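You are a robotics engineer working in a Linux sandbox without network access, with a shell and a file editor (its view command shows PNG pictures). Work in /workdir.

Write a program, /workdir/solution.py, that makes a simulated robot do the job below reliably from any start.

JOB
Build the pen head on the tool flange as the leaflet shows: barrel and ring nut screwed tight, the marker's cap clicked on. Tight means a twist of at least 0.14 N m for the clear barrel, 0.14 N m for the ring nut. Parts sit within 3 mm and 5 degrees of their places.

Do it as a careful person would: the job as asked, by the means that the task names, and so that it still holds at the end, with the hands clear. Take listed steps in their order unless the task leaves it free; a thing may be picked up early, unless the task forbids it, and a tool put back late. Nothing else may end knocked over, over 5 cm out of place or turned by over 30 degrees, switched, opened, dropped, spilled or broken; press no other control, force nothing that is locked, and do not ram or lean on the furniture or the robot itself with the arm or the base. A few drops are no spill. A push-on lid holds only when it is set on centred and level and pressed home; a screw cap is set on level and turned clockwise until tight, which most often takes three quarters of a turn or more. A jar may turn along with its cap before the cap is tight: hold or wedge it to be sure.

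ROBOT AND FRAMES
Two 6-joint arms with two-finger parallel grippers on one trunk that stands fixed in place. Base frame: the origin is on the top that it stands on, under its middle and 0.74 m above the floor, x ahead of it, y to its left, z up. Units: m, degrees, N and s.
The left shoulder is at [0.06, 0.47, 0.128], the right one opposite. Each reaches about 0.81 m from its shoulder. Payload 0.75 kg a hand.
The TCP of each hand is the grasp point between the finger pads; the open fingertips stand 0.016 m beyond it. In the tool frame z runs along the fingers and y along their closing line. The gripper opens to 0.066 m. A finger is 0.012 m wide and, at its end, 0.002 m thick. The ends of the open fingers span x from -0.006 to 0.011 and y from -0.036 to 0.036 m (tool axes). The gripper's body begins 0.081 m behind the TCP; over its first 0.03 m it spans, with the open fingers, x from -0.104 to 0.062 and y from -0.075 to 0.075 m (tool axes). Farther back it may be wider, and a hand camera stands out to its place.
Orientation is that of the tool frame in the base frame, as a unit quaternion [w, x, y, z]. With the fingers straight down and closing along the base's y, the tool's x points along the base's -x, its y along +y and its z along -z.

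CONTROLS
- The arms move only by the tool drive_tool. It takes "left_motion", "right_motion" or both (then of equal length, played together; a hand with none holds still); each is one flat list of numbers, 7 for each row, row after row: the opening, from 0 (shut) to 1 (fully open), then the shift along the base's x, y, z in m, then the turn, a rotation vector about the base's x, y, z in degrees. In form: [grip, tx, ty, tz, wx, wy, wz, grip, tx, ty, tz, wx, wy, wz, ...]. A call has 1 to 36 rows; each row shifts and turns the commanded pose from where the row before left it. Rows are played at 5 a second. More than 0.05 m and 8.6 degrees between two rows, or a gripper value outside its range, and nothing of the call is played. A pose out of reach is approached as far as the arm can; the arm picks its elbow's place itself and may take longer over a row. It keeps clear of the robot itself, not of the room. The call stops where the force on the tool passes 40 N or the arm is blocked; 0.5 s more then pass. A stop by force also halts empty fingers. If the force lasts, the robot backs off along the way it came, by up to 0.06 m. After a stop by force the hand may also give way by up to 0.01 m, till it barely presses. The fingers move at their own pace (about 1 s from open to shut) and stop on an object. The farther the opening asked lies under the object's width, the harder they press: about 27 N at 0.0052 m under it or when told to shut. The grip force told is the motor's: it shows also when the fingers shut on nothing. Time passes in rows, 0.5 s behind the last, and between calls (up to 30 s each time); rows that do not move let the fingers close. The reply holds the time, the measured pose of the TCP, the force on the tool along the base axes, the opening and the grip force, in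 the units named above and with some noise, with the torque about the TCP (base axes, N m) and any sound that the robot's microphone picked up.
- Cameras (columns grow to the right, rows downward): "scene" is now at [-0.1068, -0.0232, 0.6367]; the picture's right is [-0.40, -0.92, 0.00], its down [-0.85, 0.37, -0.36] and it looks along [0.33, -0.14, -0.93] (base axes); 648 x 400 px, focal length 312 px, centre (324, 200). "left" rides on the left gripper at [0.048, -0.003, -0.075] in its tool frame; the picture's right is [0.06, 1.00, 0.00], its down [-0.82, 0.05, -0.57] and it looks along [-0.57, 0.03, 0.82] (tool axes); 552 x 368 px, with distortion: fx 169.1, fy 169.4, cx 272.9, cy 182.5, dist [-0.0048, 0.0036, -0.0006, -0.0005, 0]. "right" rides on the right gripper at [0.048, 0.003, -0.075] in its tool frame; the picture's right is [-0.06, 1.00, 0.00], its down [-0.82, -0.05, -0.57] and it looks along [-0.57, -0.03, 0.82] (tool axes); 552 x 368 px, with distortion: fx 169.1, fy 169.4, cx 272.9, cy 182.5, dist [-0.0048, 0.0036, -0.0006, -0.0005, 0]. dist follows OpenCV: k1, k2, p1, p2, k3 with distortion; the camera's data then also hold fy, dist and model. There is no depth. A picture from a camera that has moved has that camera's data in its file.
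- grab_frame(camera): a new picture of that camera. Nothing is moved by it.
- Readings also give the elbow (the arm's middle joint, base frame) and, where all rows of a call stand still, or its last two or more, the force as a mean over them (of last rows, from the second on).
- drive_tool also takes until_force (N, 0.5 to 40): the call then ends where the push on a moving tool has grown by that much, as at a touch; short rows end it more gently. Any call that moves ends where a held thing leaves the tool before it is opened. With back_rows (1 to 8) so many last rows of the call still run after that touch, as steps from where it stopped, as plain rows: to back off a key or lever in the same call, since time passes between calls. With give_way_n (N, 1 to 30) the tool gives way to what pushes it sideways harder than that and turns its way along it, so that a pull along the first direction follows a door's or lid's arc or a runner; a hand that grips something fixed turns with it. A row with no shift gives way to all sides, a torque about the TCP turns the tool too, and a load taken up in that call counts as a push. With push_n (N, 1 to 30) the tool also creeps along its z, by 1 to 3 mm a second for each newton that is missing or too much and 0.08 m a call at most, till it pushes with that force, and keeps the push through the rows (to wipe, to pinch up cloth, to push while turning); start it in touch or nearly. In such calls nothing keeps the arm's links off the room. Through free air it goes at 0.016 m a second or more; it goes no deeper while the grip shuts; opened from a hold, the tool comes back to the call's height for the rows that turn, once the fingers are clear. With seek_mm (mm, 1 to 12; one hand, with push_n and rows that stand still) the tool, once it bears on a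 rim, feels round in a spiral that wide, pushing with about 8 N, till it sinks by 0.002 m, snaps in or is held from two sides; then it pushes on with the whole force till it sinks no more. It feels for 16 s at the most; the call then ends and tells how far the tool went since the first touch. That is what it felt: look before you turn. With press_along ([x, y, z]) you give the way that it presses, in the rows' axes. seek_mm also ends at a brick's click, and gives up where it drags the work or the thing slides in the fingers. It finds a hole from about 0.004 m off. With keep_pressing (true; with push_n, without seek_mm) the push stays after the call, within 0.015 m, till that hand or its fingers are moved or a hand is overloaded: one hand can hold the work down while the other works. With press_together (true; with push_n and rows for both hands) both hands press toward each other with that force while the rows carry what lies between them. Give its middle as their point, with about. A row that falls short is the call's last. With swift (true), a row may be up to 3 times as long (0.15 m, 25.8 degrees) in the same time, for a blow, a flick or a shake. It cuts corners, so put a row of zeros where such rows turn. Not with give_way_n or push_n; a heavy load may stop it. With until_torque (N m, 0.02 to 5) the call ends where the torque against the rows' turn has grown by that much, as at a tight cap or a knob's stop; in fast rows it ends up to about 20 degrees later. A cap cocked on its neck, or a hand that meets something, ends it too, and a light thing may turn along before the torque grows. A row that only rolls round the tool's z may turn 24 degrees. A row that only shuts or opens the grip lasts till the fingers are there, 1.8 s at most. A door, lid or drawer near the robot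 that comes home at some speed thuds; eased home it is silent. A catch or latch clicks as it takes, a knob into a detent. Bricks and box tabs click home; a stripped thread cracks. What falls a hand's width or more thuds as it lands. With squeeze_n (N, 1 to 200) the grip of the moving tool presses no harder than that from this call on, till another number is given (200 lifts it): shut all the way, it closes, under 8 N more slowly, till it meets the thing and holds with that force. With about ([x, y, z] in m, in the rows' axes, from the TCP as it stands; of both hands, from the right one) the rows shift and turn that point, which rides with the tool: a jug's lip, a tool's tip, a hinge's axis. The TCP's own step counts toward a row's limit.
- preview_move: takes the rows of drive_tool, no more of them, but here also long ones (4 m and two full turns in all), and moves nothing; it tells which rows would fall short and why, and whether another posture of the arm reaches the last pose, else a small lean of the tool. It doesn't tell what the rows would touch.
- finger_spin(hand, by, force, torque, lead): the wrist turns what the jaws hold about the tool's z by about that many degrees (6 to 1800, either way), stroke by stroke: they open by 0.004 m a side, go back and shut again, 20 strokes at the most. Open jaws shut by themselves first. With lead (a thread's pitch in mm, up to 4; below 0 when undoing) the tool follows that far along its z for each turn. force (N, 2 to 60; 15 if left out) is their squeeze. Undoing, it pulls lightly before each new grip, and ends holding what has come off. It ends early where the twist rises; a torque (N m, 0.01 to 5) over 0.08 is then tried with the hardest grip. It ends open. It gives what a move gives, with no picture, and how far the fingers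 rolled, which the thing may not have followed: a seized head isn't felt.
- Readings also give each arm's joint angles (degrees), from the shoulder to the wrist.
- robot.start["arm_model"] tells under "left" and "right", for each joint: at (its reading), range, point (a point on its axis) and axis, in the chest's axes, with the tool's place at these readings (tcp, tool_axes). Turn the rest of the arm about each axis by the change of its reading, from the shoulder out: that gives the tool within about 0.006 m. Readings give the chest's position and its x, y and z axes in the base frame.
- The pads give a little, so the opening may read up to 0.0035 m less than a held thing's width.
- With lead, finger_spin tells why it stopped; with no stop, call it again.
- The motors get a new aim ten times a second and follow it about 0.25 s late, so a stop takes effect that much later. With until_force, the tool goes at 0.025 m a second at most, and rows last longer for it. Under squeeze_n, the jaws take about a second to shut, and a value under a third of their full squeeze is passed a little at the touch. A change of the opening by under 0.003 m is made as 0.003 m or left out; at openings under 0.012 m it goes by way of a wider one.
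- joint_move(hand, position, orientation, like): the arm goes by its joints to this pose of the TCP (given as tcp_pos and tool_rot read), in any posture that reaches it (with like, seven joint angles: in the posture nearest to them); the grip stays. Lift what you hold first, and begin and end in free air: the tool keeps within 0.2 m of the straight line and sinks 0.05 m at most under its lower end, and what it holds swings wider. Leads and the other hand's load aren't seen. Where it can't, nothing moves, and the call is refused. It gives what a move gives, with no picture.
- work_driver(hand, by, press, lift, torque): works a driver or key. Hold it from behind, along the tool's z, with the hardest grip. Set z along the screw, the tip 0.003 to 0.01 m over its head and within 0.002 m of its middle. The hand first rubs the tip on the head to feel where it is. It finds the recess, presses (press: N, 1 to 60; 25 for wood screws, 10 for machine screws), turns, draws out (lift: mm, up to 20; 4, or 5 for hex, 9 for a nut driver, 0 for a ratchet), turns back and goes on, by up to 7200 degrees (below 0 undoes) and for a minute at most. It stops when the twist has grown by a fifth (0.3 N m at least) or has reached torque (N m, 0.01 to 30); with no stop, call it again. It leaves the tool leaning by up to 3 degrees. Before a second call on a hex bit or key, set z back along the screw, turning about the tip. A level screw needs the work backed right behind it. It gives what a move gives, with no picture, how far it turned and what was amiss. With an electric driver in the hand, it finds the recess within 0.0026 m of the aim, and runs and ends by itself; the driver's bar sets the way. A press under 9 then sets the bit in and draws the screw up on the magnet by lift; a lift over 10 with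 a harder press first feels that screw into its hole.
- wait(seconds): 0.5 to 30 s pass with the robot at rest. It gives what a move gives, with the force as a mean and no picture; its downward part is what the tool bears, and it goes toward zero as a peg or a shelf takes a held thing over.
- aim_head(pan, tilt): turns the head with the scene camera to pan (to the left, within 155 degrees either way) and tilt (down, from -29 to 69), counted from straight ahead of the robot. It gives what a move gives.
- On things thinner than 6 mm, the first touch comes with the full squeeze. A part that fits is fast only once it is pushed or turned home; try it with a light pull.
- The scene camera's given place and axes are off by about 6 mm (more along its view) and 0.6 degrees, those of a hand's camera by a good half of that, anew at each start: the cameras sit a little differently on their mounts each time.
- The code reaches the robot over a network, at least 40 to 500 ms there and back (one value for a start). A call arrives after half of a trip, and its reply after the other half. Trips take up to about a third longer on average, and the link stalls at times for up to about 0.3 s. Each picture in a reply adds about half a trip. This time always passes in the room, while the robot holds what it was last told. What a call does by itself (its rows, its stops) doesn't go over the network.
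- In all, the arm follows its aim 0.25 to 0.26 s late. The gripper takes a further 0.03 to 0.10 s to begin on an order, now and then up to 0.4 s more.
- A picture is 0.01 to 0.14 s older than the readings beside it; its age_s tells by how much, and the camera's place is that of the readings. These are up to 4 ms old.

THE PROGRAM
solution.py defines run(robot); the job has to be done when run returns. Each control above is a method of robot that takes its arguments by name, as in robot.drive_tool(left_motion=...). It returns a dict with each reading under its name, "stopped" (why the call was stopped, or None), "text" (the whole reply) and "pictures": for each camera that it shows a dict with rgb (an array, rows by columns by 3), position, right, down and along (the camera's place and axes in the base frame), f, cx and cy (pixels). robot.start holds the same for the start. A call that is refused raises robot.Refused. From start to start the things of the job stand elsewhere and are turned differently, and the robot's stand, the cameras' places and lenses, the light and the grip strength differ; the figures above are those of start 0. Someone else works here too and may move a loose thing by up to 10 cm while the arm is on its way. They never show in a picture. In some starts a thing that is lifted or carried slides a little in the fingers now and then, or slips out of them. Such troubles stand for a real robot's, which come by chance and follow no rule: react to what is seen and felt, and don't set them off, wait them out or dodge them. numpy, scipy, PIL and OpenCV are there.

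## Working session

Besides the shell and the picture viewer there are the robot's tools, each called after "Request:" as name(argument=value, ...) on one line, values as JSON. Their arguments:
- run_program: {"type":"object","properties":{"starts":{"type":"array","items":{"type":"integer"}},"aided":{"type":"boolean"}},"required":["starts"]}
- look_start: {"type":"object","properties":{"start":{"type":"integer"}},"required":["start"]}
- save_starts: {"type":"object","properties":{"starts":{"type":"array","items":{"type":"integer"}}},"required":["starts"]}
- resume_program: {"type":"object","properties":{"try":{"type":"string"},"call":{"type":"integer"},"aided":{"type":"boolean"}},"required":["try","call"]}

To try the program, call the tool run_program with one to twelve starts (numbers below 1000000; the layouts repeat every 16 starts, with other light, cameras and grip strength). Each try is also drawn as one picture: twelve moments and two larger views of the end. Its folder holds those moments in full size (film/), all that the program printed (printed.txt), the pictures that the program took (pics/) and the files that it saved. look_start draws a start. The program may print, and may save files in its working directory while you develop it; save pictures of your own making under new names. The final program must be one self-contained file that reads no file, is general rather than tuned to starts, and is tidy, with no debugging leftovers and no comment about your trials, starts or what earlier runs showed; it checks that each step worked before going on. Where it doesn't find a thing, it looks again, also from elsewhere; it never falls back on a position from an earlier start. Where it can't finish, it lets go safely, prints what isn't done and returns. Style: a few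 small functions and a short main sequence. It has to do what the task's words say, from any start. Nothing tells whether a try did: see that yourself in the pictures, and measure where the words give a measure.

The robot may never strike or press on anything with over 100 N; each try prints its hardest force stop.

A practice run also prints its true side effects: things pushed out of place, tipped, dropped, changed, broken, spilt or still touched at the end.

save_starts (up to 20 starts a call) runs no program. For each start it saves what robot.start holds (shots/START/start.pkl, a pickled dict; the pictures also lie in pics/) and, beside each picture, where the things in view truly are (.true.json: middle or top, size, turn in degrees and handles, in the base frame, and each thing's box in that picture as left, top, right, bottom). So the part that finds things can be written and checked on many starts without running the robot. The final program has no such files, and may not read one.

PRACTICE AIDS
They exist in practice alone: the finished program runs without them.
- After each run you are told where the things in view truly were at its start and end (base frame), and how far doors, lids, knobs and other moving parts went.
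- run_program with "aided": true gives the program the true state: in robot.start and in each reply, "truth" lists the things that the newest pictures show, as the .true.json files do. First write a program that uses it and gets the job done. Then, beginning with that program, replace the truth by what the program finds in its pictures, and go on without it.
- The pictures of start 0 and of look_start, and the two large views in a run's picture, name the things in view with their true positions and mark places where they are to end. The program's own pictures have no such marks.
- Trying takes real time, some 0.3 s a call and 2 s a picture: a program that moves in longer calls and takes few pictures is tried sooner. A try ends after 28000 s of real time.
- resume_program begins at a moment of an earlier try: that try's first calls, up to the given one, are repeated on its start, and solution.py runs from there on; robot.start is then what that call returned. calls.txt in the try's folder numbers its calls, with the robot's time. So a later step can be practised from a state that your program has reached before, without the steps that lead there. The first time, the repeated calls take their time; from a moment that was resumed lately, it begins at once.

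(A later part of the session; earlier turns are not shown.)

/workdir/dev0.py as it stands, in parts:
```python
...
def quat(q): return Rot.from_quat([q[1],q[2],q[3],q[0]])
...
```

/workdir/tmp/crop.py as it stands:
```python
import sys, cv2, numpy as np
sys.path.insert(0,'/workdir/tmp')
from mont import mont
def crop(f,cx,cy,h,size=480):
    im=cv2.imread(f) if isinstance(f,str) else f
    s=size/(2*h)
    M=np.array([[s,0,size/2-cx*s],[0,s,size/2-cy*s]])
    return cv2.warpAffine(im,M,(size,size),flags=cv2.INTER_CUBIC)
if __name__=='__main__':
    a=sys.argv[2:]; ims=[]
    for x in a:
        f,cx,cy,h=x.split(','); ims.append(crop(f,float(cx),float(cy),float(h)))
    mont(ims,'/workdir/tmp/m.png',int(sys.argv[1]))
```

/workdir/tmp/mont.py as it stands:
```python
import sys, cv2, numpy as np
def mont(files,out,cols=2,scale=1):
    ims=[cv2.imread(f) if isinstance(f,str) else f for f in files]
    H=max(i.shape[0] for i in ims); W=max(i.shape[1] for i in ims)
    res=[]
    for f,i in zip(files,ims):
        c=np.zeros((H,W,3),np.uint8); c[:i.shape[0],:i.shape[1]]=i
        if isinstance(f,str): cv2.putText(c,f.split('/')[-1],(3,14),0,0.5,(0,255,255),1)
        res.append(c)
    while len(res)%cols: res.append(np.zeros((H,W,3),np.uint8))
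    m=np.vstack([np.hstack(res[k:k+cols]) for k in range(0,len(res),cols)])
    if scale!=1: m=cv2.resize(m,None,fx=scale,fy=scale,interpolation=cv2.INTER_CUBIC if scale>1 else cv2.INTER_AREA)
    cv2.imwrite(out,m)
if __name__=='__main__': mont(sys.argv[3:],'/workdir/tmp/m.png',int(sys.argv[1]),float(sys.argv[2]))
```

Request:
run_program(starts=[0,4], aided=true)

```text
start 0: the program ran to its end; ended at 205 s after 199 calls; force stops 0; side effects: none; picture: runs/004_start0/film.png
truly, at the start (base frame, m): long spring middle [0.098, 0.143, 0.012], turned 157.0 degrees; brass plunger middle [-0.004, 0.174, 0.012], turned -79.0 degrees; purple ink marker middle [0.147, -0.2, 0.068], turned -90.0 degrees; guide bush middle [0.03, -0.221, 0.008], turned 104.0 degrees; clear barrel middle [0.185, -0.08, 0.017], turned -49.0 degrees; ring nut middle [0.013, -0.129, 0.01], turned 75.0 degrees; purple marker cap middle [0.148, -0.26, 0.057], turned -90.0 degrees
truly, at the end (base frame, m): long spring middle [0.098, 0.143, 0.012], turned 157.0 degrees; brass plunger middle [-0.004, 0.174, 0.012], turned -79.0 degrees; purple ink marker middle [0.147, -0.2, 0.068], turned -90.0 degrees; guide bush middle [0.03, -0.221, 0.008], turned 104.0 degrees; clear barrel middle [0.185, -0.08, 0.017], turned -49.0 degrees; ring nut middle [0.013, -0.129, 0.01], turned 75.0 degrees; purple marker cap middle [0.148, -0.26, 0.057], turned -90.0 degrees; leaflet middle [0.342, -0.027, 0.133], turned -91.0 degrees
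truly, parts that move: light switch rocker turns from -7 (shut) to 7 (open) degrees: 7 at the start, 7 to 7 on the way, 7 at the end
 [ 3.7  1.9 -3.9] [0.6 0.3 0.2] [-0.4, 7.4, -2.5] None [83.4, 23.4, 0.0, 63.6, 0.2, 93.7, -6.5] 0.066
GO left [0.11 0.   0.2 ] err [ 3.   1.8 -4.4] [ 0.8 -0.4 -0.2] [0.1, 6.6, -2.1] None [83.7, 23.5, 0.0, 63.4, -0.3, 93.9, 38.4] 0.066
GO left [0.11 0.   0.2 ] err [ 2.4  1.8 -5.1] [ 1.3 -0.7  0.2] [-1.1, 7.3, -2.5] None [84.0, 23.9, 0.0, 63.1, -0.8, 94.3, 84.0] 0.066
GO left [0.11 0.   0.14] err [ 0.2 -0.5 -1.4] [ 0.  -0.2  0.2] [0.3, -2.5, 1.4] None [83.9, 23.9, 0.0, 73.8, -0.1, 82.4, -5.9] 0.066
GO left [0.11 0.   0.14] err [ 0.9  1.8 -4.2] [ 0.5 -0.2 -0.3] [-0.2, 2.8, -0.2] None [83.9, 23.9, 0.0, 74.2, -0.4, 82.4, 38.6] 0.066
GO left [0.11 0.   0.14] err [ 2.4  3.  -5. ] [ 1.4 -0.6 -0.3] [0.2, 5.0, -1.1] None [83.9, 24.3, 0.0, 73.8, -0.7, 83.2, 83.6] 0.066
GO left [0.11 0.   0.09] err [-0.2  0.8 -1.6] [0.1 0.1 0.1] [-0.1, 0.7, 1.4] None [83.9, 25.8, 0.0, 80.5, 0.1, 73.9, -6.1] 0.066
GO left [0.11 0.   0.09] err [ 1.1  2.4 -3.4] [ 0.4 -0.3 -0.3] [0.3, -0.8, 1.9] None [83.9, 25.8, 0.0, 80.8, -0.3, 73.7, 38.6] 0.066
GO left [0.11 0.   0.09] err [ 2.1  5.1 -5.3] [ 1.4 -0.6 -0.3] [-0.5, 5.7, -0.4] None [83.9, 26.1, 0.0, 80.8, -0.8, 74.5, 83.8] 0.066
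GO left [0.11 0.   0.2 ] err [  0.6   2.4 -16.2] [ 2.2 -0.3  0.5] [0.0, -0.1, -2.5] None [84.0, 24.4, 0.0, 64.4, -0.5, 93.4, 54.4] 0.066
GO left [0.11 0.1  0.2 ] err [-1.5 -0.9 -8. ] [1.1 0.3 0.2] [-0.3, -5.7, 1.6] None [82.4, 3.9, 0.0, 92.2, 0.2, 85.1, -7.5] 0.066
GO left [0.11 0.15 0.2 ] err [ 0.3 -1.5 -2.2] [ 0.5  0.1 -0.2] [0.6, -4.1, 0.8] None [78.8, -18.1, 0.0, 116.9, 4.3, 62.3, -12.7] 0.066
GO left [0.11 0.15 0.2 ] err [ 0.4 -0.7 -2.5] [ 0.5  0.4 -0.2] [0.1, -4.3, 1.5] None [75.0, -28.7, 0.0, 131.8, 15.8, 39.5, -24.0] 0.066
GO left [0.11 0.1  0.17] err [ 4.   5.  -4.5] [ 0.5  0.1 -0. ] [0.2, 4.4, -2.1] None [79.7, -8.6, 0.0, 114.0, 4.2, 55.5, -12.1] 0.066
GO left [0.11 0.05 0.17] err [ 2.6  4.9 -5. ] [0.2 0.4 0.1] [-0.2, 4.9, -2.4] None [82.6, 12.5, 0.0, 85.8, 0.3, 82.1, -7.4] 0.066
GO left [0.11 0.   0.17] err [ 1.   3.5 -5.2] [ 0.4  0.6 -0. ] [0.0, 8.3, -1.8] None [84.2, 35.5, 0.0, 50.7, -1.1, 109.2, -6.2] 0.066
GO left [0.11 0.   0.12] err [  3.8  -0.8 -12.1] [ 1.8 -0.5 -0.1] [1.2, -7.4, 0.4] None [83.8, 26.4, 0.0, 75.7, -0.6, 79.7, 83.8] 0.066
GO left [0.11 0.1  0.25] err [-0.6 -3.9 -7.8] [0.7 0.2 0.2] [0.2, -5.0, 2.6] None [82.3, 4.0, 0.0, 82.4, 0.2, 94.3, -7.5] 0.066
GO left [0.2  0.36 0.3 ] err [ 3.4 -2.4 -0.3] [ 0.3 -0.3 -0.6] [1.5, -1.3, 2.9] None [38.6, -31.5, 0.0, 105.1, -0.4, 106.3, 37.8] 0.066

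start 4: the program ran to its end; ended at 262 s after 199 calls; force stops 0; side effects: none; picture: runs/004_start4/film.png
truly, at the start (base frame, m): long spring middle [0.086, -0.136, 0.012], turned 104.0 degrees; brass plunger middle [0.139, 0.176, 0.012], turned 139.0 degrees; purple ink marker middle [0.147, -0.2, 0.068], turned -90.0 degrees; guide bush middle [0.062, -0.274, 0.008], turned -143.0 degrees; clear barrel middle [0.046, 0.136, 0.017], turned -32.0 degrees; ring nut middle [0.064, -0.189, 0.01], turned 105.0 degrees; purple marker cap middle [0.148, -0.26, 0.057], turned -90.0 degrees; leaflet middle [0.293, 0.011, 0.133], turned -85.0 degrees
truly, at the end (base frame, m): long spring middle [0.086, -0.136, 0.012], turned 104.0 degrees; brass plunger middle [0.139, 0.176, 0.012], turned 139.0 degrees; purple ink marker middle [0.147, -0.2, 0.068], turned -90.0 degrees; guide bush middle [0.062, -0.274, 0.008], turned -143.0 degrees; clear barrel middle [0.046, 0.136, 0.017], turned -32.0 degrees; ring nut middle [0.064, -0.189, 0.01], turned 105.0 degrees; purple marker cap middle [0.148, -0.26, 0.057], turned -90.0 degrees; leaflet middle [0.293, 0.011, 0.133], turned -85.0 degrees
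truly, parts that move: light switch rocker turns from -7 (shut) to 7 (open) degrees: 7 at the start, 7 to 7 on the way, 7 at the end
 [0.3 0.3 0.1] [0.4, 6.5, -2.1] None [83.2, 23.3, 0.0, 64.1, 0.2, 93.0, -6.7] 0.0659
GO left [0.11 0.   0.2 ] err [ 2.8  0.2 -5.8] [ 0.6 -0.4 -0.2] [-0.3, -0.4, -0.4] None [83.8, 23.6, 0.0, 63.5, -0.5, 93.4, 38.5] 0.0659
GO left [0.11 0.   0.2 ] err [ 1.5  1.8 -5.3] [ 1.3 -0.6 -0.3] [0.9, 2.1, -0.4] None [84.0, 23.8, 0.0, 63.1, -0.7, 94.3, 83.7] 0.0659
GO left [0.11 0.   0.14] err [-0.9  0.3 -3.2] [ 0.1 -0.2  0.5] [0.0, -1.6, 1.6] None [84.1, 23.8, 0.0, 74.2, -0.2, 82.1, -5.4] 0.0659
GO left [0.11 0.   0.14] err [ 0.7  0.7 -4.1] [ 0.2 -0.7 -0.3] [0.5, -0.4, 0.5] None [84.1, 23.8, 0.0, 74.4, -0.6, 82.0, 38.8] 0.0659
GO left [0.11 0.   0.14] err [ 1.   3.  -4.7] [ 1.3 -0.6 -0.3] [-0.1, 4.1, -0.8] None [84.1, 24.1, 0.0, 74.1, -0.7, 83.1, 83.8] 0.0659
GO left [0.11 0.   0.09] err [-1.2  0.5 -2.4] [-0.2 -0.2  0.3] [0.7, -1.9, 1.2] None [84.2, 25.7, 0.0, 80.9, -0.2, 73.3, -5.5] 0.0659
GO left [0.11 0.   0.09] err [-0.3  2.2 -4.5] [ 0.3 -0.5 -0.5] [0.1, 2.6, 0.3] None [84.1, 25.9, 0.0, 80.9, -0.5, 73.6, 38.7] 0.0659
GO left [0.11 0.   0.09] err [ 0.3  3.7 -5.3] [ 1.3 -0.6 -0.5] [-0.1, 4.5, -0.7] None [84.1, 26.2, 0.0, 80.5, -0.7, 74.5, 83.8] 0.0659
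GO left [0.11 0.   0.2 ] err [  1.4  -0.4 -11.6] [ 2.1 -0.6  0.6] [0.1, -1.2, -1.8] None [84.1, 24.9, 0.0, 62.6, -0.7, 94.6, 54.6] 0.0659
GO left [0.11 0.1  0.2 ] err [-2.5 -3.1 -4.7] [0.8 0.3 0. ] [0.7, -4.8, 1.4] None [82.6, 4.0, 0.0, 91.4, 0.2, 85.4, -7.4] 0.0659
GO left [0.11 0.15 0.2 ] err [-2.4 -1.  -1.7] [0.3 0.2 0.1] [-0.5, -4.1, 2.2] None [79.3, -18.4, 0.0, 117.0, 4.2, 62.2, -11.9] 0.0659
GO left [0.11 0.15 0.2 ] err [-2.2 -0.5 -2.5] [ 0.3  0.5 -0.2] [0.1, -4.0, 1.6] None [75.7, -29.0, 0.0, 132.1, 15.2, 39.2, -22.9] 0.0659
GO left [0.11 0.1  0.17] err [ 1.6  5.5 -5.2] [0.4 0.2 0.2] [0.0, 3.8, -1.7] None [80.1, -8.8, 0.0, 114.3, 4.2, 55.2, -11.5] 0.0659
GO left [0.11 0.05 0.17] err [ 2.4  2.6 -4.1] [0.5 0.3 0.1] [0.0, 4.9, -3.2] None [82.7, 12.9, 0.0, 85.0, 0.3, 82.6, -7.2] 0.0659
GO left [0.11 0.   0.17] err [ 2.6  0.1 -4.1] [0.3 0.3 0. ] [0.3, 5.9, -1.9] None [84.1, 36.6, 0.0, 48.6, -1.2, 110.1, -6.2] 0.0659
GO left [0.11 0.   0.12] err [  2.2   0.2 -12.6] [ 2.1 -0.6  0.1] [0.8, -6.0, -1.1] None [84.0, 26.3, 0.0, 75.9, -0.8, 79.8, 84.2] 0.0659
GO left [0.11 0.1  0.25] err [ -2.5  -1.8 -11.3] [1.5 0.3 0.3] [-1.3, 0.9, -2.7] None [82.6, 4.0, 0.0, 83.1, 0.1, 94.4, -7.1] 0.0659
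GO left [0.2  0.36 0.3 ] err [ 0.  -3.6 -1.7] [ 0.3 -0.5 -0.7] [0.6, -1.4, 2.0] None [39.6, -31.9, 0.0, 105.7, -0.5, 106.1, 38.7] 0.0659
```

```bash
cd /workdir; sed -n 21,82p runs/004_start0/printed.txt | cut -c10-140; python3 -c "
import pickle,numpy as np
from dev0 import *
for i in range(0,16,3):
    s=pickle.load(open(f'shots/{i}/start.pkl','rb'))
    for h in ('left','right'):
        p=s['pictures'][h]; R=quat(s[h+'_tool_rot']).as_matrix()
        print(i,h,np.round(R.T@(p['position']-s[h+'_tcp_pos']),4),np.round(R.T@p['along'],3),np.round(R.T@p['right'],3),p['f'],p['cx'],p['cy'])
"
```

```text
[ 0.11 -0.    0.17] err [ 4.3 -2.6 -5.2] [-0.5  0.2 -0.1] [-0.6, -8.8, -2.0] None [84.0, 36.0, 0.0, 49.9, -1.4, 109.5, -6.2] 0.066
[0.11 0.   0.12] err [  3.1  -1.  -13.3] [-1.8 -0.3  0. ] [0.8, 7.6, -0.6] None [83.8, 26.1, 0.0, 76.5, -0.6, 79.2, 83.9] 0.066
[0.112 0.    0.12 ] err [  1.   -1.3 -13.3] [-1.8 -0.3  0. ] [0.3, 4.9, -1.0] None [83.8, 26.0, 0.0, 76.6, -0.6, 79.2, 83.9] 0.066
[0.114 0.    0.12 ] err [ -1.   -1.3 -13.1] [-1.8 -0.3  0. ] [-0.2, 5.2, -1.0] None [83.8, 26.0, 0.0, 76.6, -0.6, 79.2, 83.9] 0.066
[0.116 0.    0.12 ] err [ -2.4  -1.6 -13.1] [-1.8 -0.3  0. ] [0.4, 7.1, -0.1] None [83.7, 26.0, 0.0, 76.6, -0.6, 79.2, 83.7] 0.066
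[0.118 0.    0.12 ] err [ -1.9  -1.6 -12.7] [-1.8 -0.3  0. ] [-0.1, 4.9, -0.8] None [83.4, 25.9, 0.0, 76.6, -0.6, 79.2, 83.5] 0.066
[0.12 0.   0.12] err [ -3.   -2.  -12.6] [-1.8 -0.3  0.1] [0.5, 4.0, -0.1] None [83.3, 25.9, 0.0, 76.6, -0.6, 79.2, 83.3] 0.066
[0.118 0.    0.12 ] err [ -0.8  -2.1 -12.4] [-1.8 -0.3  0. ] [1.1, 4.0, -0.2] None [83.3, 25.9, 0.0, 76.6, -0.6, 79.2, 83.3] 0.066
[0.116 0.    0.12 ] err [  1.2  -2.2 -12.3] [-1.7 -0.5  0. ] [1.0, 5.6, 0.7] None [83.3, 25.8, 0.0, 76.7, -0.6, 79.2, 83.3] 0.066
[0.114 0.    0.12 ] err [  3.2  -2.3 -12.2] [-1.7 -0.5  0. ] [0.2, 3.7, -0.2] None [83.3, 25.8, 0.0, 76.7, -0.6, 79.2, 83.3] 0.066
[0.112 0.    0.12 ] err [  3.7  -2.2 -12.1] [-1.7 -0.5  0. ] [0.6, 4.4, -0.6] None [83.5, 25.8, 0.0, 76.7, -0.6, 79.2, 83.6] 0.066
[0.11 0.   0.12] err [  4.   -2.1 -12.1] [-1.7 -0.5  0. ] [0.8, 3.6, -0.6] None [83.7, 25.7, 0.0, 76.7, -0.6, 79.2, 83.8] 0.066
[0.108 0.    0.12 ] err [  3.1  -1.8 -11.7] [-1.7 -0.5  0. ] [-0.6, 3.1, -0.7] None [84.0, 25.7, 0.0, 76.8, -0.6, 79.2, 84.1] 0.066
[0.106 0.    0.12 ] err [  3.5  -1.7 -11.7] [-1.7 -0.5  0.1] [1.2, 4.3, -0.6] None [84.2, 25.7, 0.0, 76.8, -0.6, 79.2, 84.3] 0.066
[0.104 0.    0.12 ] err [  3.7  -1.5 -11.5] [-1.7 -0.5  0.1] [0.8, 5.0, -0.4] None [84.5, 25.6, 0.0, 76.8, -0.6, 79.2, 84.5] 0.066
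[0.102 0.    0.12 ] err [  3.3  -1.6 -12.2] [-1.7 -0.5  0.1] [2.0, 6.2, 0.4] None [84.7, 25.6, 0.0, 77.0, -0.6, 79.1, 84.8] 0.066
[0.1  0.   0.12] err [  3.9  -1.6 -12. ] [-1.7 -0.5  0. ] [1.2, 2.7, -0.5] None [84.9, 25.6, 0.0, 77.0, -0.6, 79.1, 85.0] 0.066
[0.102 0.    0.12 ] err [  1.9  -2.4 -11.8] [-1.9 -0.6  0. ] [0.5, 1.6, -1.8] None [85.0, 25.6, 0.0, 77.0, -0.7, 79.3, 85.0] 0.066
[0.104 0.    0.12 ] err [ -0.1  -2.  -11.5] [-1.8 -0.6  0. ] [0.0, 1.9, 0.1] None [85.0, 25.5, 0.0, 77.0, -0.7, 79.2, 85.0] 0.066
[0.106 0.    0.12 ] err [ -2.   -1.9 -11.4] [-1.8 -0.6  0. ] [-0.9, 2.9, 0.1] None [85.0, 25.5, 0.0, 77.0, -0.7, 79.2, 85.0] 0.066
[0.108 0.    0.12 ] err [ -1.8  -2.2 -11.3] [-1.7 -0.6  0.1] [-0.3, 1.0, -0.5] None [84.7, 25.5, 0.0, 76.9, -0.7, 79.2, 84.7] 0.066
[0.11 0.   0.12] err [ -2.7  -2.1 -11.1] [-1.7 -0.6  0.1] [-0.4, -1.3, 0.0] None [84.5, 25.5, 0.0, 76.9, -0.7, 79.2, 84.5] 0.066
[0.11  0.002 0.12 ] err [ -2.6  -4.3 -10.8] [-1.8 -0.6  0.1] [-0.4, -2.9, -1.5] None [84.5, 25.5, 0.0, 76.9, -0.7, 79.3, 84.5] 0.06
[0.11  0.004 0.12 ] err [-1.9 -4.4 -7.9] [-1.3 -0.7  0.1] [-0.7, -4.8, -1.8] None [84.5, 25.5, 0.0, 76.3, -0.7, 79.5, 84.5] 0.066
[0.11  0.006 0.12 ] err [-1.9 -3.6 -6.4] [-1.1 -0.7  0.1] [-0.8, -5.7, -0.7] None [84.5, 25.8, 0.0, 75.5, -0.7, 79.7, 84.5] 0.066
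[0.11  0.008 0.12 ] err [-1.5 -2.8 -7.1] [-1.1 -0.7  0.1] [-0.7, -5.7, -1.0] None [84.5, 26.4, 0.0, 74.7, -0.7, 80.0, 84.5] 0.066
[0.11 0.01 0.12] err [-1.5 -3.5 -6.7] [-1.1 -0.7  0.1] [-0.5, -6.6, -0.8] None [84.5, 26.7, 0.0, 74.0, -0.7, 80.3, 84.5] 0.066
[0.11  0.008 0.12 ] err [-1.4 -1.  -6.7] [-1.  -0.7  0.1] [-0.3, -0.5, 1.4] None [84.5, 26.7, 0.0, 74.0, -0.8, 80.2, 84.5] 0.066
[0.11  0.006 0.12 ] err [-1.2  0.4 -8.1] [-1.1 -0.7  0.1] [0.3, 3.6, 1.5] None [84.5, 26.7, 0.0, 74.3, -0.8, 80.1, 84.5] 0.066
[0.11  0.004 0.12 ] err [ -1.4   0.  -11.7] [-1.6 -0.6  0.1] [-0.8, 5.2, 0.8] None [84.5, 26.7, 0.0, 75.1, -0.8, 79.7, 84.5] 0.066
[0.11  0.002 0.12 ] err [ -1.4  -0.5 -14.1] [-1.9 -0.6  0.1] [1.0, 6.2, 0.5] None [84.5, 26.5, 0.0, 75.8, -0.8, 79.5, 84.5] 0.066
[0.11 0.   0.12] err [ -1.7  -0.3 -14.5] [-1.9 -0.6  0.1] [1.4, 6.7, 0.8] None [84.4, 26.2, 0.0, 76.4, -0.8, 79.2, 84.5] 0.066
[ 0.11  -0.002  0.12 ] err [ -1.7   0.1 -13.2] [-1.9 -0.6  0.1] [0.0, 7.6, -0.6] None [84.4, 25.8, 0.0, 76.8, -0.8, 79.2, 84.5] 0.0
[ 0.11  -0.004  0.12 ] err [ -1.8  -0.4 -13. ] [-1.9 -0.6  0.1] [-0.4, 7.2, 0.5] None [84.4, 25.3, 0.0, 77.6, -0.8, 78.9, 84.5] 0.0
[ 0.11  -0.006  0.12 ] err [ -2.   -0.9 -13.4] [-1.9 -0.6  0.1] [0.8, 6.6, -0.5] None [84.4, 24.8, 0.0, 78.5, -0.8, 78.5, 84.5] 0.0
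[ 0.11  -0.008  0.12 ] err [ -1.9  -0.7 -13.1] [-1.9 -0.6  0. ] [0.3, 7.2, -0.4] None [84.4, 24.5, 0.0, 79.0, -0.8, 78.3, 84.5] 0.0
[ 0.11 -0.01  0.12] err [ -2.2  -1.3 -12.4] [-1.8 -0.6  0. ] [0.6, 6.6, 0.6] None [84.4, 23.9, 0.0, 79.8, -0.8, 78.1, 84.5] 0.066
[ 0.11  -0.008  0.12 ] err [ -2.2  -3.5 -12. ] [-1.9 -0.6  0. ] [0.1, -1.5, -1.9] None [84.4, 23.9, 0.0, 79.8, -0.8, 78.2, 84.5] 0.
[ 0.11  -0.006  0.12 ] err [-1.8 -3.6 -9.2] [-1.5 -0.7  0. ] [-1.6, -4.5, -0.8] None [84.4, 23.9, 0.0, 79.2, -0.8, 78.4, 84.5] 0.06
[ 0.11  -0.004  0.12 ] err [-1.5 -3.4 -5.6] [-1.1 -0.7  0. ] [-0.7, -5.9, -1.4] None [84.4, 23.9, 0.0, 78.5, -0.8, 78.7, 84.5] 0.06
[ 0.11  -0.002  0.12 ] err [-1.2 -3.  -5.6] [-1.1 -0.7  0. ] [-0.8, -5.4, -0.9] None [84.4, 24.4, 0.0, 77.7, -0.8, 79.1, 84.5] 0.06
[0.11 0.   0.12] err [-1.2 -3.4 -5.9] [-1.1 -0.7  0. ] [-0.5, -5.6, -1.3] None [84.4, 24.7, 0.0, 77.3, -0.8, 79.1, 84.5] 0.066
[0.11  0.    0.122] err [-1.  -2.7 -5.9] [-1.1 -0.7  0. ] [-0.8, -4.8, -2.0] None [84.3, 24.7, 0.0, 76.8, -0.8, 79.5, 84.5] 0.066
[0.11  0.    0.124] err [-1.  -3.3 -7.3] [-1.3 -0.7  0. ] [0.0, -4.6, -0.3] None [84.3, 24.7, 0.0, 76.7, -0.8, 79.8, 84.4] 0.066
[0.11  0.    0.126] err [-0.8 -2.4 -6.6] [-1.3 -0.7  0. ] [0.0, -5.6, -0.7] None [84.3, 24.7, 0.0, 76.1, -0.8, 80.4, 84.4] 0.066
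[0.11  0.    0.128] err [-0.8 -2.9 -8.5] [-1.4 -0.7  0. ] [-0.8, -4.2, -1.8] None [84.3, 24.8, 0.0, 76.0, -0.8, 80.6, 84.4] 0.066
[0.11 0.   0.13] err [-0.7 -2.2 -8.4] [-1.4 -0.7  0. ] [-0.5, -4.7, -1.4] None [84.3, 24.8, 0.0, 75.6, -0.8, 81.0, 84.4] 0.066
[0.11  0.    0.128] err [-0.6 -1.7 -6.2] [-1.3 -0.7  0. ] [-0.1, -3.8, 0.1] None [84.3, 24.8, 0.0, 75.6, -0.8, 80.9, 84.4] 0.066
[0.11  0.    0.126] err [-0.5 -0.8 -4.8] [-0.9 -0.7  0. ] [-0.1, 2.5, 0.7] None [84.3, 24.8, 0.0, 75.7, -0.8, 80.4, 84.4] 0.066
[0.11  0.    0.124] err [-0.5 -0.6 -4.7] [-0.8 -0.7  0. ] [-0.6, 1.2, 1.1] None [84.3, 24.8, 0.0, 76.0, -0.8, 79.9, 84.4] 0.066
[0.11  0.    0.122] err [-0.4 -0.4 -3. ] [-0.7 -0.8  0. ] [-0.7, 2.0, 1.3] None [84.3, 24.8, 0.0, 76.1, -0.8, 79.8, 84.4] 0.066
[0.11 0.   0.12] err [-0.2 -0.5 -2.8] [-0.7 -0.8  0. ] [-0.5, -1.4, 0.7] None [84.3, 24.8, 0.0, 76.4, -0.8, 79.4, 84.4] 0.066
[0.11  0.    0.118] err [-0.2 -0.8 -2.3] [-0.6 -0.8  0. ] [0.1, 2.3, 1.2] None [84.3, 24.8, 0.0, 76.7, -0.8, 79.0, 84.4] 0.066
[0.11  0.    0.116] err [-0.2 -0.7 -2.2] [-0.6 -0.8  0. ] [0.0, 0.7, 1.9] None [84.3, 24.8, 0.0, 77.0, -0.8, 78.6, 84.4] 0.066
[0.11  0.    0.114] err [-0.5 -1.2 -2.8] [-0.6 -0.8  0. ] [-0.9, 1.0, 2.0] None [84.3, 24.8, 0.0, 77.5, -0.8, 78.2, 84.4] 0.066
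[0.11  0.    0.112] err [-0.1 -0.8 -2.4] [-0.5 -0.8  0. ] [-0.7, 0.2, 2.1] None [84.3, 24.9, 0.0, 77.6, -0.8, 77.8, 84.4] 0.066
[0.11 0.   0.11] err [-0.1 -1.2 -1.8] [-0.5 -0.8  0. ] [-0.1, 0.5, 1.7] None [84.3, 25.0, 0.0, 78.0, -0.8, 77.5, 84.4] 0.066
[0.11  0.    0.112] err [-0.3 -2.6 -4.7] [-0.9 -0.7  0. ] [-0.8, -3.8, 0.5] None [84.3, 25.0, 0.0, 78.0, -0.8, 77.8, 84.4] 0.066
[0.11  0.    0.114] err [-0.3 -3.1 -6.7] [-1.1 -0.7  0. ] [-0.6, -2.6, -0.7] None [84.3, 25.1, 0.0, 77.9, -0.8, 78.0, 84.4] 0.066
[0.11  0.    0.116] err [-0.2 -3.5 -8. ] [-1.4 -0.7  0. ] [-0.4, -3.5, -0.8] None [84.3, 25.1, 0.0, 77.8, -0.8, 78.4, 84.4] 0.066
[0.11  0.    0.118] err [-0.4 -4.8 -9.5] [-1.7 -0.7  0. ] [-0.7, -3.2, -1.6] None [84.3, 25.1, 0.0, 77.7, -0.8, 78.8, 84.4] 0.066
[0.11 0.   0.12] err [-0.3 -4.2 -9.2] [-1.7 -0.7  0. ] [0.7, -4.0, -2.0] None [84.3, 25.1, 0.0, 77.3, -0.8, 79.3, 84.4] 0.066
0 left [ 0.0488 -0.0023 -0.0748] [-0.573  0.034  0.819] [0.061 0.998 0.   ] 169.1 272.9 182.5
0 right [ 0.0471  0.0028 -0.0749] [-0.573 -0.034  0.819] [-0.06   0.998 -0.   ] 169.1 272.9 182.5
3 left [ 0.0473 -0.0031 -0.0747] [-0.575  0.033  0.818] [0.058 0.998 0.001] 169.1 272.9 182.5
3 right [ 0.0489  0.0026 -0.0752] [-0.574 -0.036  0.818] [-0.061  0.998  0.001] 169.1 272.9 182.5
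6 left [ 0.0485 -0.0031 -0.0746] [-0.572  0.036  0.819] [ 0.06   0.998 -0.002] 169.1 272.9 182.5
6 right [ 0.0478  0.0035 -0.0747] [-0.573 -0.033  0.819] [-0.06   0.998 -0.001] 169.1 272.9 182.5
9 left [ 0.0473 -0.0038 -0.0745] [-0.575  0.033  0.817] [0.058 0.998 0.   ] 169.1 272.9 182.5
9 right [ 0.049   0.0031 -0.0751] [-0.574 -0.035  0.818] [-0.062  0.998 -0.   ] 169.1 272.9 182.5
12 left [ 0.0482 -0.002  -0.0749] [-0.576  0.033  0.817] [ 0.058  0.998 -0.   ] 169.1 272.9 182.5
12 right [ 0.047  0.002 -0.075] [-0.575 -0.033  0.817] [-0.06   0.998 -0.002] 169.1 272.9 182.5
15 left [ 0.0477 -0.0035 -0.0748] [-0.575  0.033  0.817] [0.059 0.998 0.002] 169.1 272.9 182.5
15 right [ 0.0491  0.0033 -0.075 ] [-0.573 -0.035  0.818] [-0.061  0.998  0.   ] 169.1 272.9 182.5
```

```bash
cd /workdir
cat > vis0.py <<'E'
import numpy as np, cv2, pickle
from scipy.spatial.transform import Rotation as Rot
from scipy.optimize import least_squares
np.set_printoptions(suppress=True,linewidth=200)
class View:
    def __init__(s,pic):
        s.rgb=pic['rgb']; s.img=cv2.GaussianBlur(pic['rgb'].astype(np.float32),(0,0),0.7)
        s.R=np.array([pic['right'],pic['down'],pic['along']]).T
        u,_,vt=np.linalg.svd(s.R); s.R=u@vt
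        s.p=np.array(pic['position'],float); s.R0,s.p0=s.R.copy(),s.p.copy()
        s.f=np.array([pic['f'],pic.get('fy',pic['f'])]); s.c=np.array([pic['cx'],pic['cy']]); s.dist=np.array(pic.get('dist',[0]*5),float)
    def project(s,P,R=None,p=None):
        R=s.R if R is None else R; p=s.p if p is None else p
        q=(np.asarray(P)-p)@R; z=np.maximum(q[...,2],1e-3); x,y=q[...,0]/z,q[...,1]/z
        k1,k2,p1,p2,_=s.dist; r2=np.minimum(x*x+y*y,5); g=1+k1*r2+k2*r2*r2
        return np.stack([x*g+2*p1*x*y+p2*(r2+2*x*x),y*g+p1*(r2+2*y*y)+2*p2*x*y],-1)*s.f+s.c
    def ray(s,uv):
        K=np.array([[s.f[0],0,s.c[0]],[0,s.f[1],s.c[1]],[0,0,1]])
        xy=cv2.undistortPoints(np.asarray(uv,float).reshape(-1,1,2),K,s.dist).reshape(-1,2)
        d=np.c_[xy,np.ones(len(xy))]@s.R.T
        return d.reshape(np.shape(uv)[:-1]+(3,))
    def on_plane(s,uv,z):
        d=s.ray(uv); return s.p+d*((z-s.p[2])/d[...,2])[...,None]
def sample(img,uv):
    uv=uv.astype(np.float32)
    if uv.ndim==2: return cv2.remap(img,uv[None,:,0],uv[None,:,1],cv2.INTER_LINEAR,borderMode=cv2.BORDER_REPLICATE)[0]
    return cv2.remap(img,uv[...,0],uv[...,1],cv2.INTER_LINEAR,borderMode=cv2.BORDER_REPLICATE)
def draw(v,pts,box=None,size=600,cols=None):
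    allp=np.vstack(pts)
    if box is None:
        lo,hi=allp.min(0),allp.max(0); c=(lo+hi)/2; h=(hi-lo).max()/2*1.15+4
    else: c=np.array(box[:2]); h=box[2]
    s=size/(2*h); M=np.array([[s,0,size/2-c[0]*s],[0,s,size/2-c[1]*s]])
    im=cv2.warpAffine(np.ascontiguousarray(v.rgb[:,:,::-1]),M,(size,size),flags=cv2.INTER_CUBIC)
    cols=cols or [(0,0,255),(0,255,0),(255,255,0),(255,0,255),(0,255,255)]
    for k,p in enumerate(pts):
        for q in (p-c)*s+size/2:
            if np.all(np.abs(q)<1e4): cv2.circle(im,(int(q[0]*8),int(q[1]*8)),8,cols[k%len(cols)],-1,cv2.LINE_AA,3)
    return im
E
cat > tmp/t1.py <<'E'
import sys; sys.path[:0]=['/workdir','/workdir/tmp']
from vis0 import *; from mont import mont
L=pickle.load(open('/workdir/runs/004_start4/log.pkl','rb'))['log']
ps=[l for l in L if l['kind']=='pic' and l['tag']=='' and l['cam']!='scene']
mont([np.ascontiguousarray(l['pic']['rgb'][:,:,::-1]) for l in ps[0:17:2]+ps[18:34:3]],'/workdir/tmp/m.png',3,0.8)
E
python3 tmp/t1.py
```

```text
(no output)
```

View /workdir/tmp/m.png

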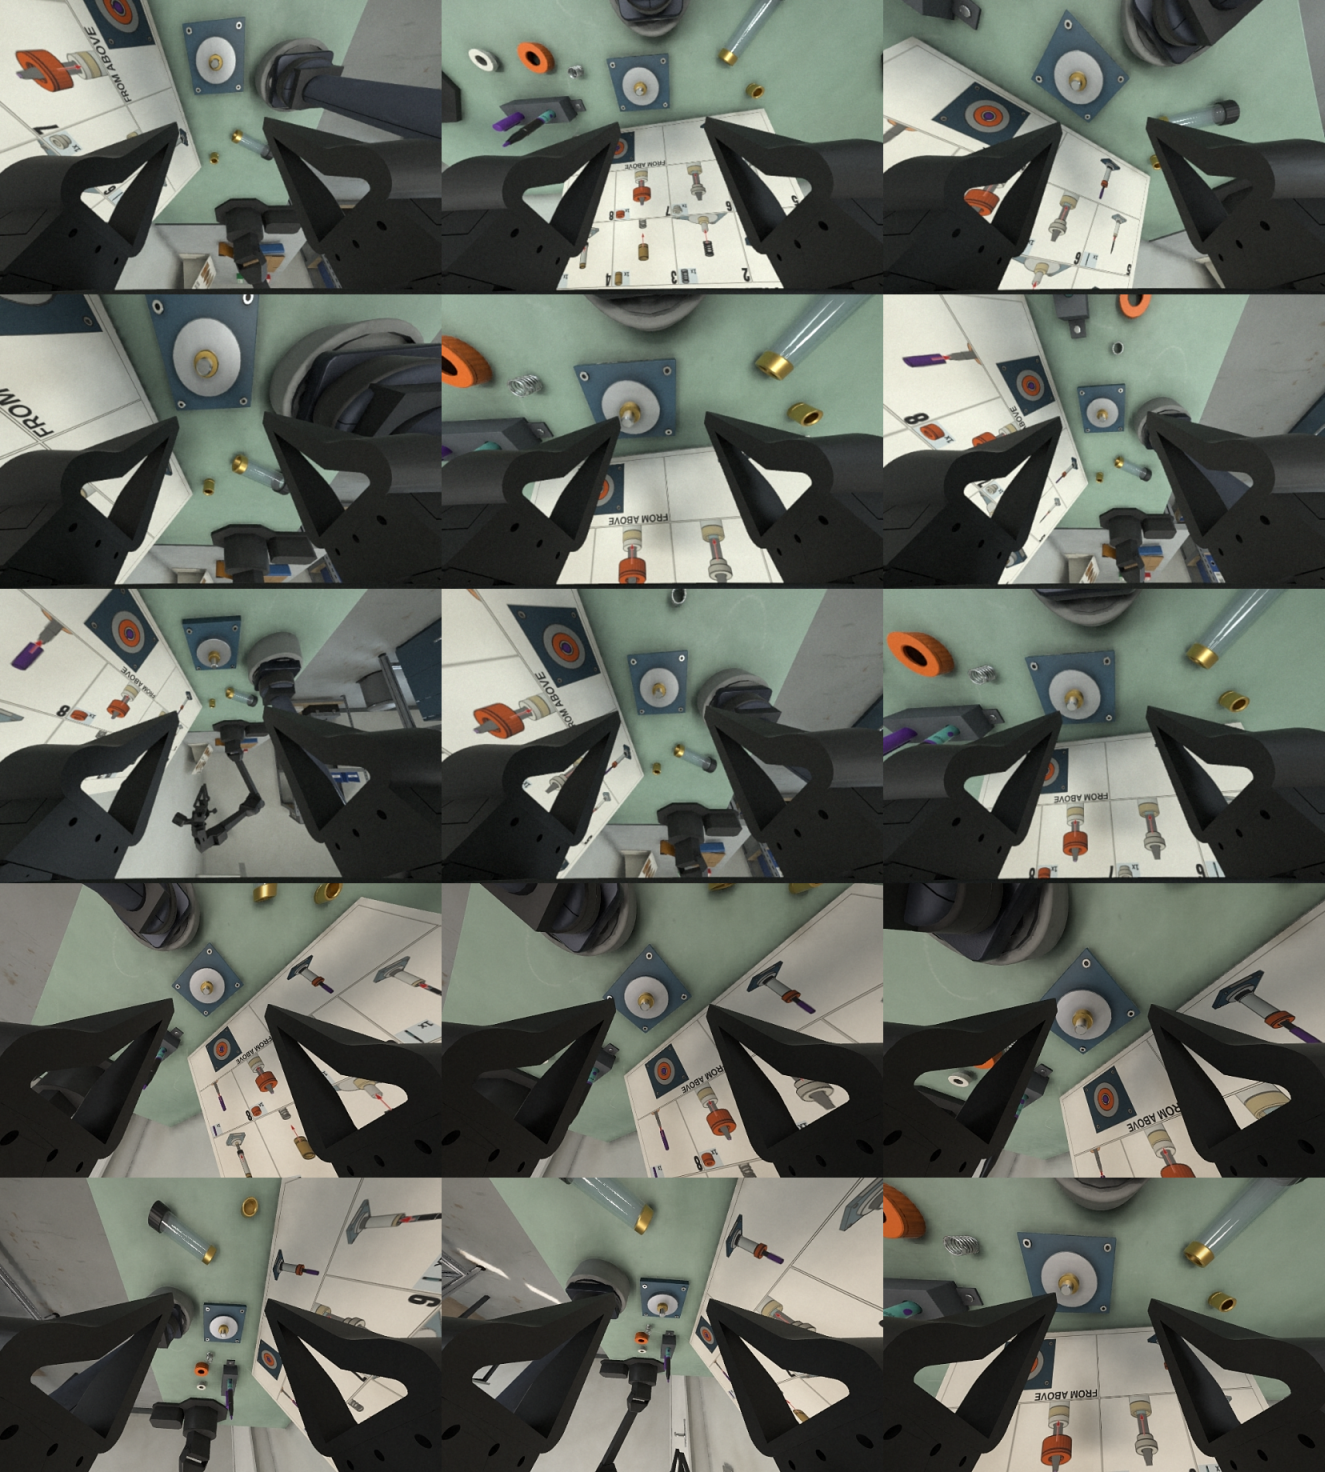

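```bash
cd /workdir; cat > tmp/t2.py <<'E'
import sys; sys.path[:0]=['/workdir','/workdir/tmp']
from vis0 import *; from mont import mont
import json
def table_colour(rgb):
    x=cv2.resize(rgb,None,fx=.25,fy=.25,interpolation=cv2.INTER_AREA).reshape(-1,3).astype(float)+1
    g=np.log(x[:,1])-0.5*np.log(x[:,0]*x[:,2]); ok=(x[:,1]>50)&(x[:,1]<250)&(abs(np.log(x[:,0]/x[:,2]))<0.4)
    m=ok&(g>np.percentile(g[ok],85))
    return np.median(x[m],0)
for i in range(16):
    s=pickle.load(open(f'/workdir/shots/{i}/start.pkl','rb'))
    print(i,[(table_colour(s['pictures'][c]['rgb'])).round().tolist() for c in ('scene','left','right')])
tiles=[]
for i in range(16):
    s=pickle.load(open(f'/workdir/shots/{i}/start.pkl','rb')); v=View(s['pictures']['scene'])
    X,Y=np.meshgrid(np.arange(0.26,-0.04,-0.001),np.arange(0.15,-0.3,-0.001),indexing='ij')
    o=sample(v.rgb,v.project(np.dstack([X,Y,X*0+0.015])))[:,:,::-1].copy()
    cv2.drawMarker(o,(150,160),(0,0,255),0,10); tiles.append(o)
mont(tiles,'/workdir/tmp/m.png',4,0.9)
E
python3 tmp/t2.py
```

```text
0 [[114.0, 125.0, 100.0], [152.0, 162.0, 131.0], [152.0, 161.0, 128.0]]
1 [[127.0, 141.0, 123.0], [136.0, 150.0, 132.0], [141.0, 161.0, 144.0]]
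2 [[121.0, 143.0, 128.0], [122.0, 138.0, 119.0], [117.0, 133.0, 115.0]]
3 [[132.0, 160.0, 148.0], [148.0, 167.0, 150.0], [139.0, 156.0, 141.0]]
4 [[139.0, 154.0, 134.0], [113.0, 125.0, 107.0], [135.0, 158.0, 139.0]]
5 [[142.0, 155.0, 127.0], [141.0, 151.0, 127.0], [135.0, 147.0, 127.0]]
6 [[121.0, 141.0, 128.0], [143.0, 153.0, 131.0], [112.0, 128.0, 116.0]]
7 [[127.0, 146.0, 129.0], [134.0, 148.0, 134.0], [143.0, 158.0, 143.0]]
8 [[133.0, 144.0, 124.0], [97.0, 107.0, 95.0], [127.0, 137.0, 119.0]]
9 [[126.0, 138.0, 119.0], [136.0, 147.0, 125.0], [128.0, 142.0, 123.0]]
10 [[115.0, 132.0, 113.0], [107.0, 123.0, 104.0], [117.0, 135.0, 117.0]]
11 [[139.0, 154.0, 134.0], [145.0, 152.0, 130.0], [138.0, 148.0, 130.0]]
12 [[161.0, 170.0, 148.0], [135.0, 144.0, 125.0], [147.0, 141.0, 116.0]]
13 [[170.0, 195.0, 176.0], [175.0, 195.0, 175.0], [155.0, 175.0, 159.0]]
14 [[115.0, 133.0, 117.0], [126.0, 141.0, 124.0], [126.0, 145.0, 126.0]]
15 [[124.0, 136.0, 115.0], [130.0, 139.0, 115.0], [128.0, 145.0, 122.0]]
```

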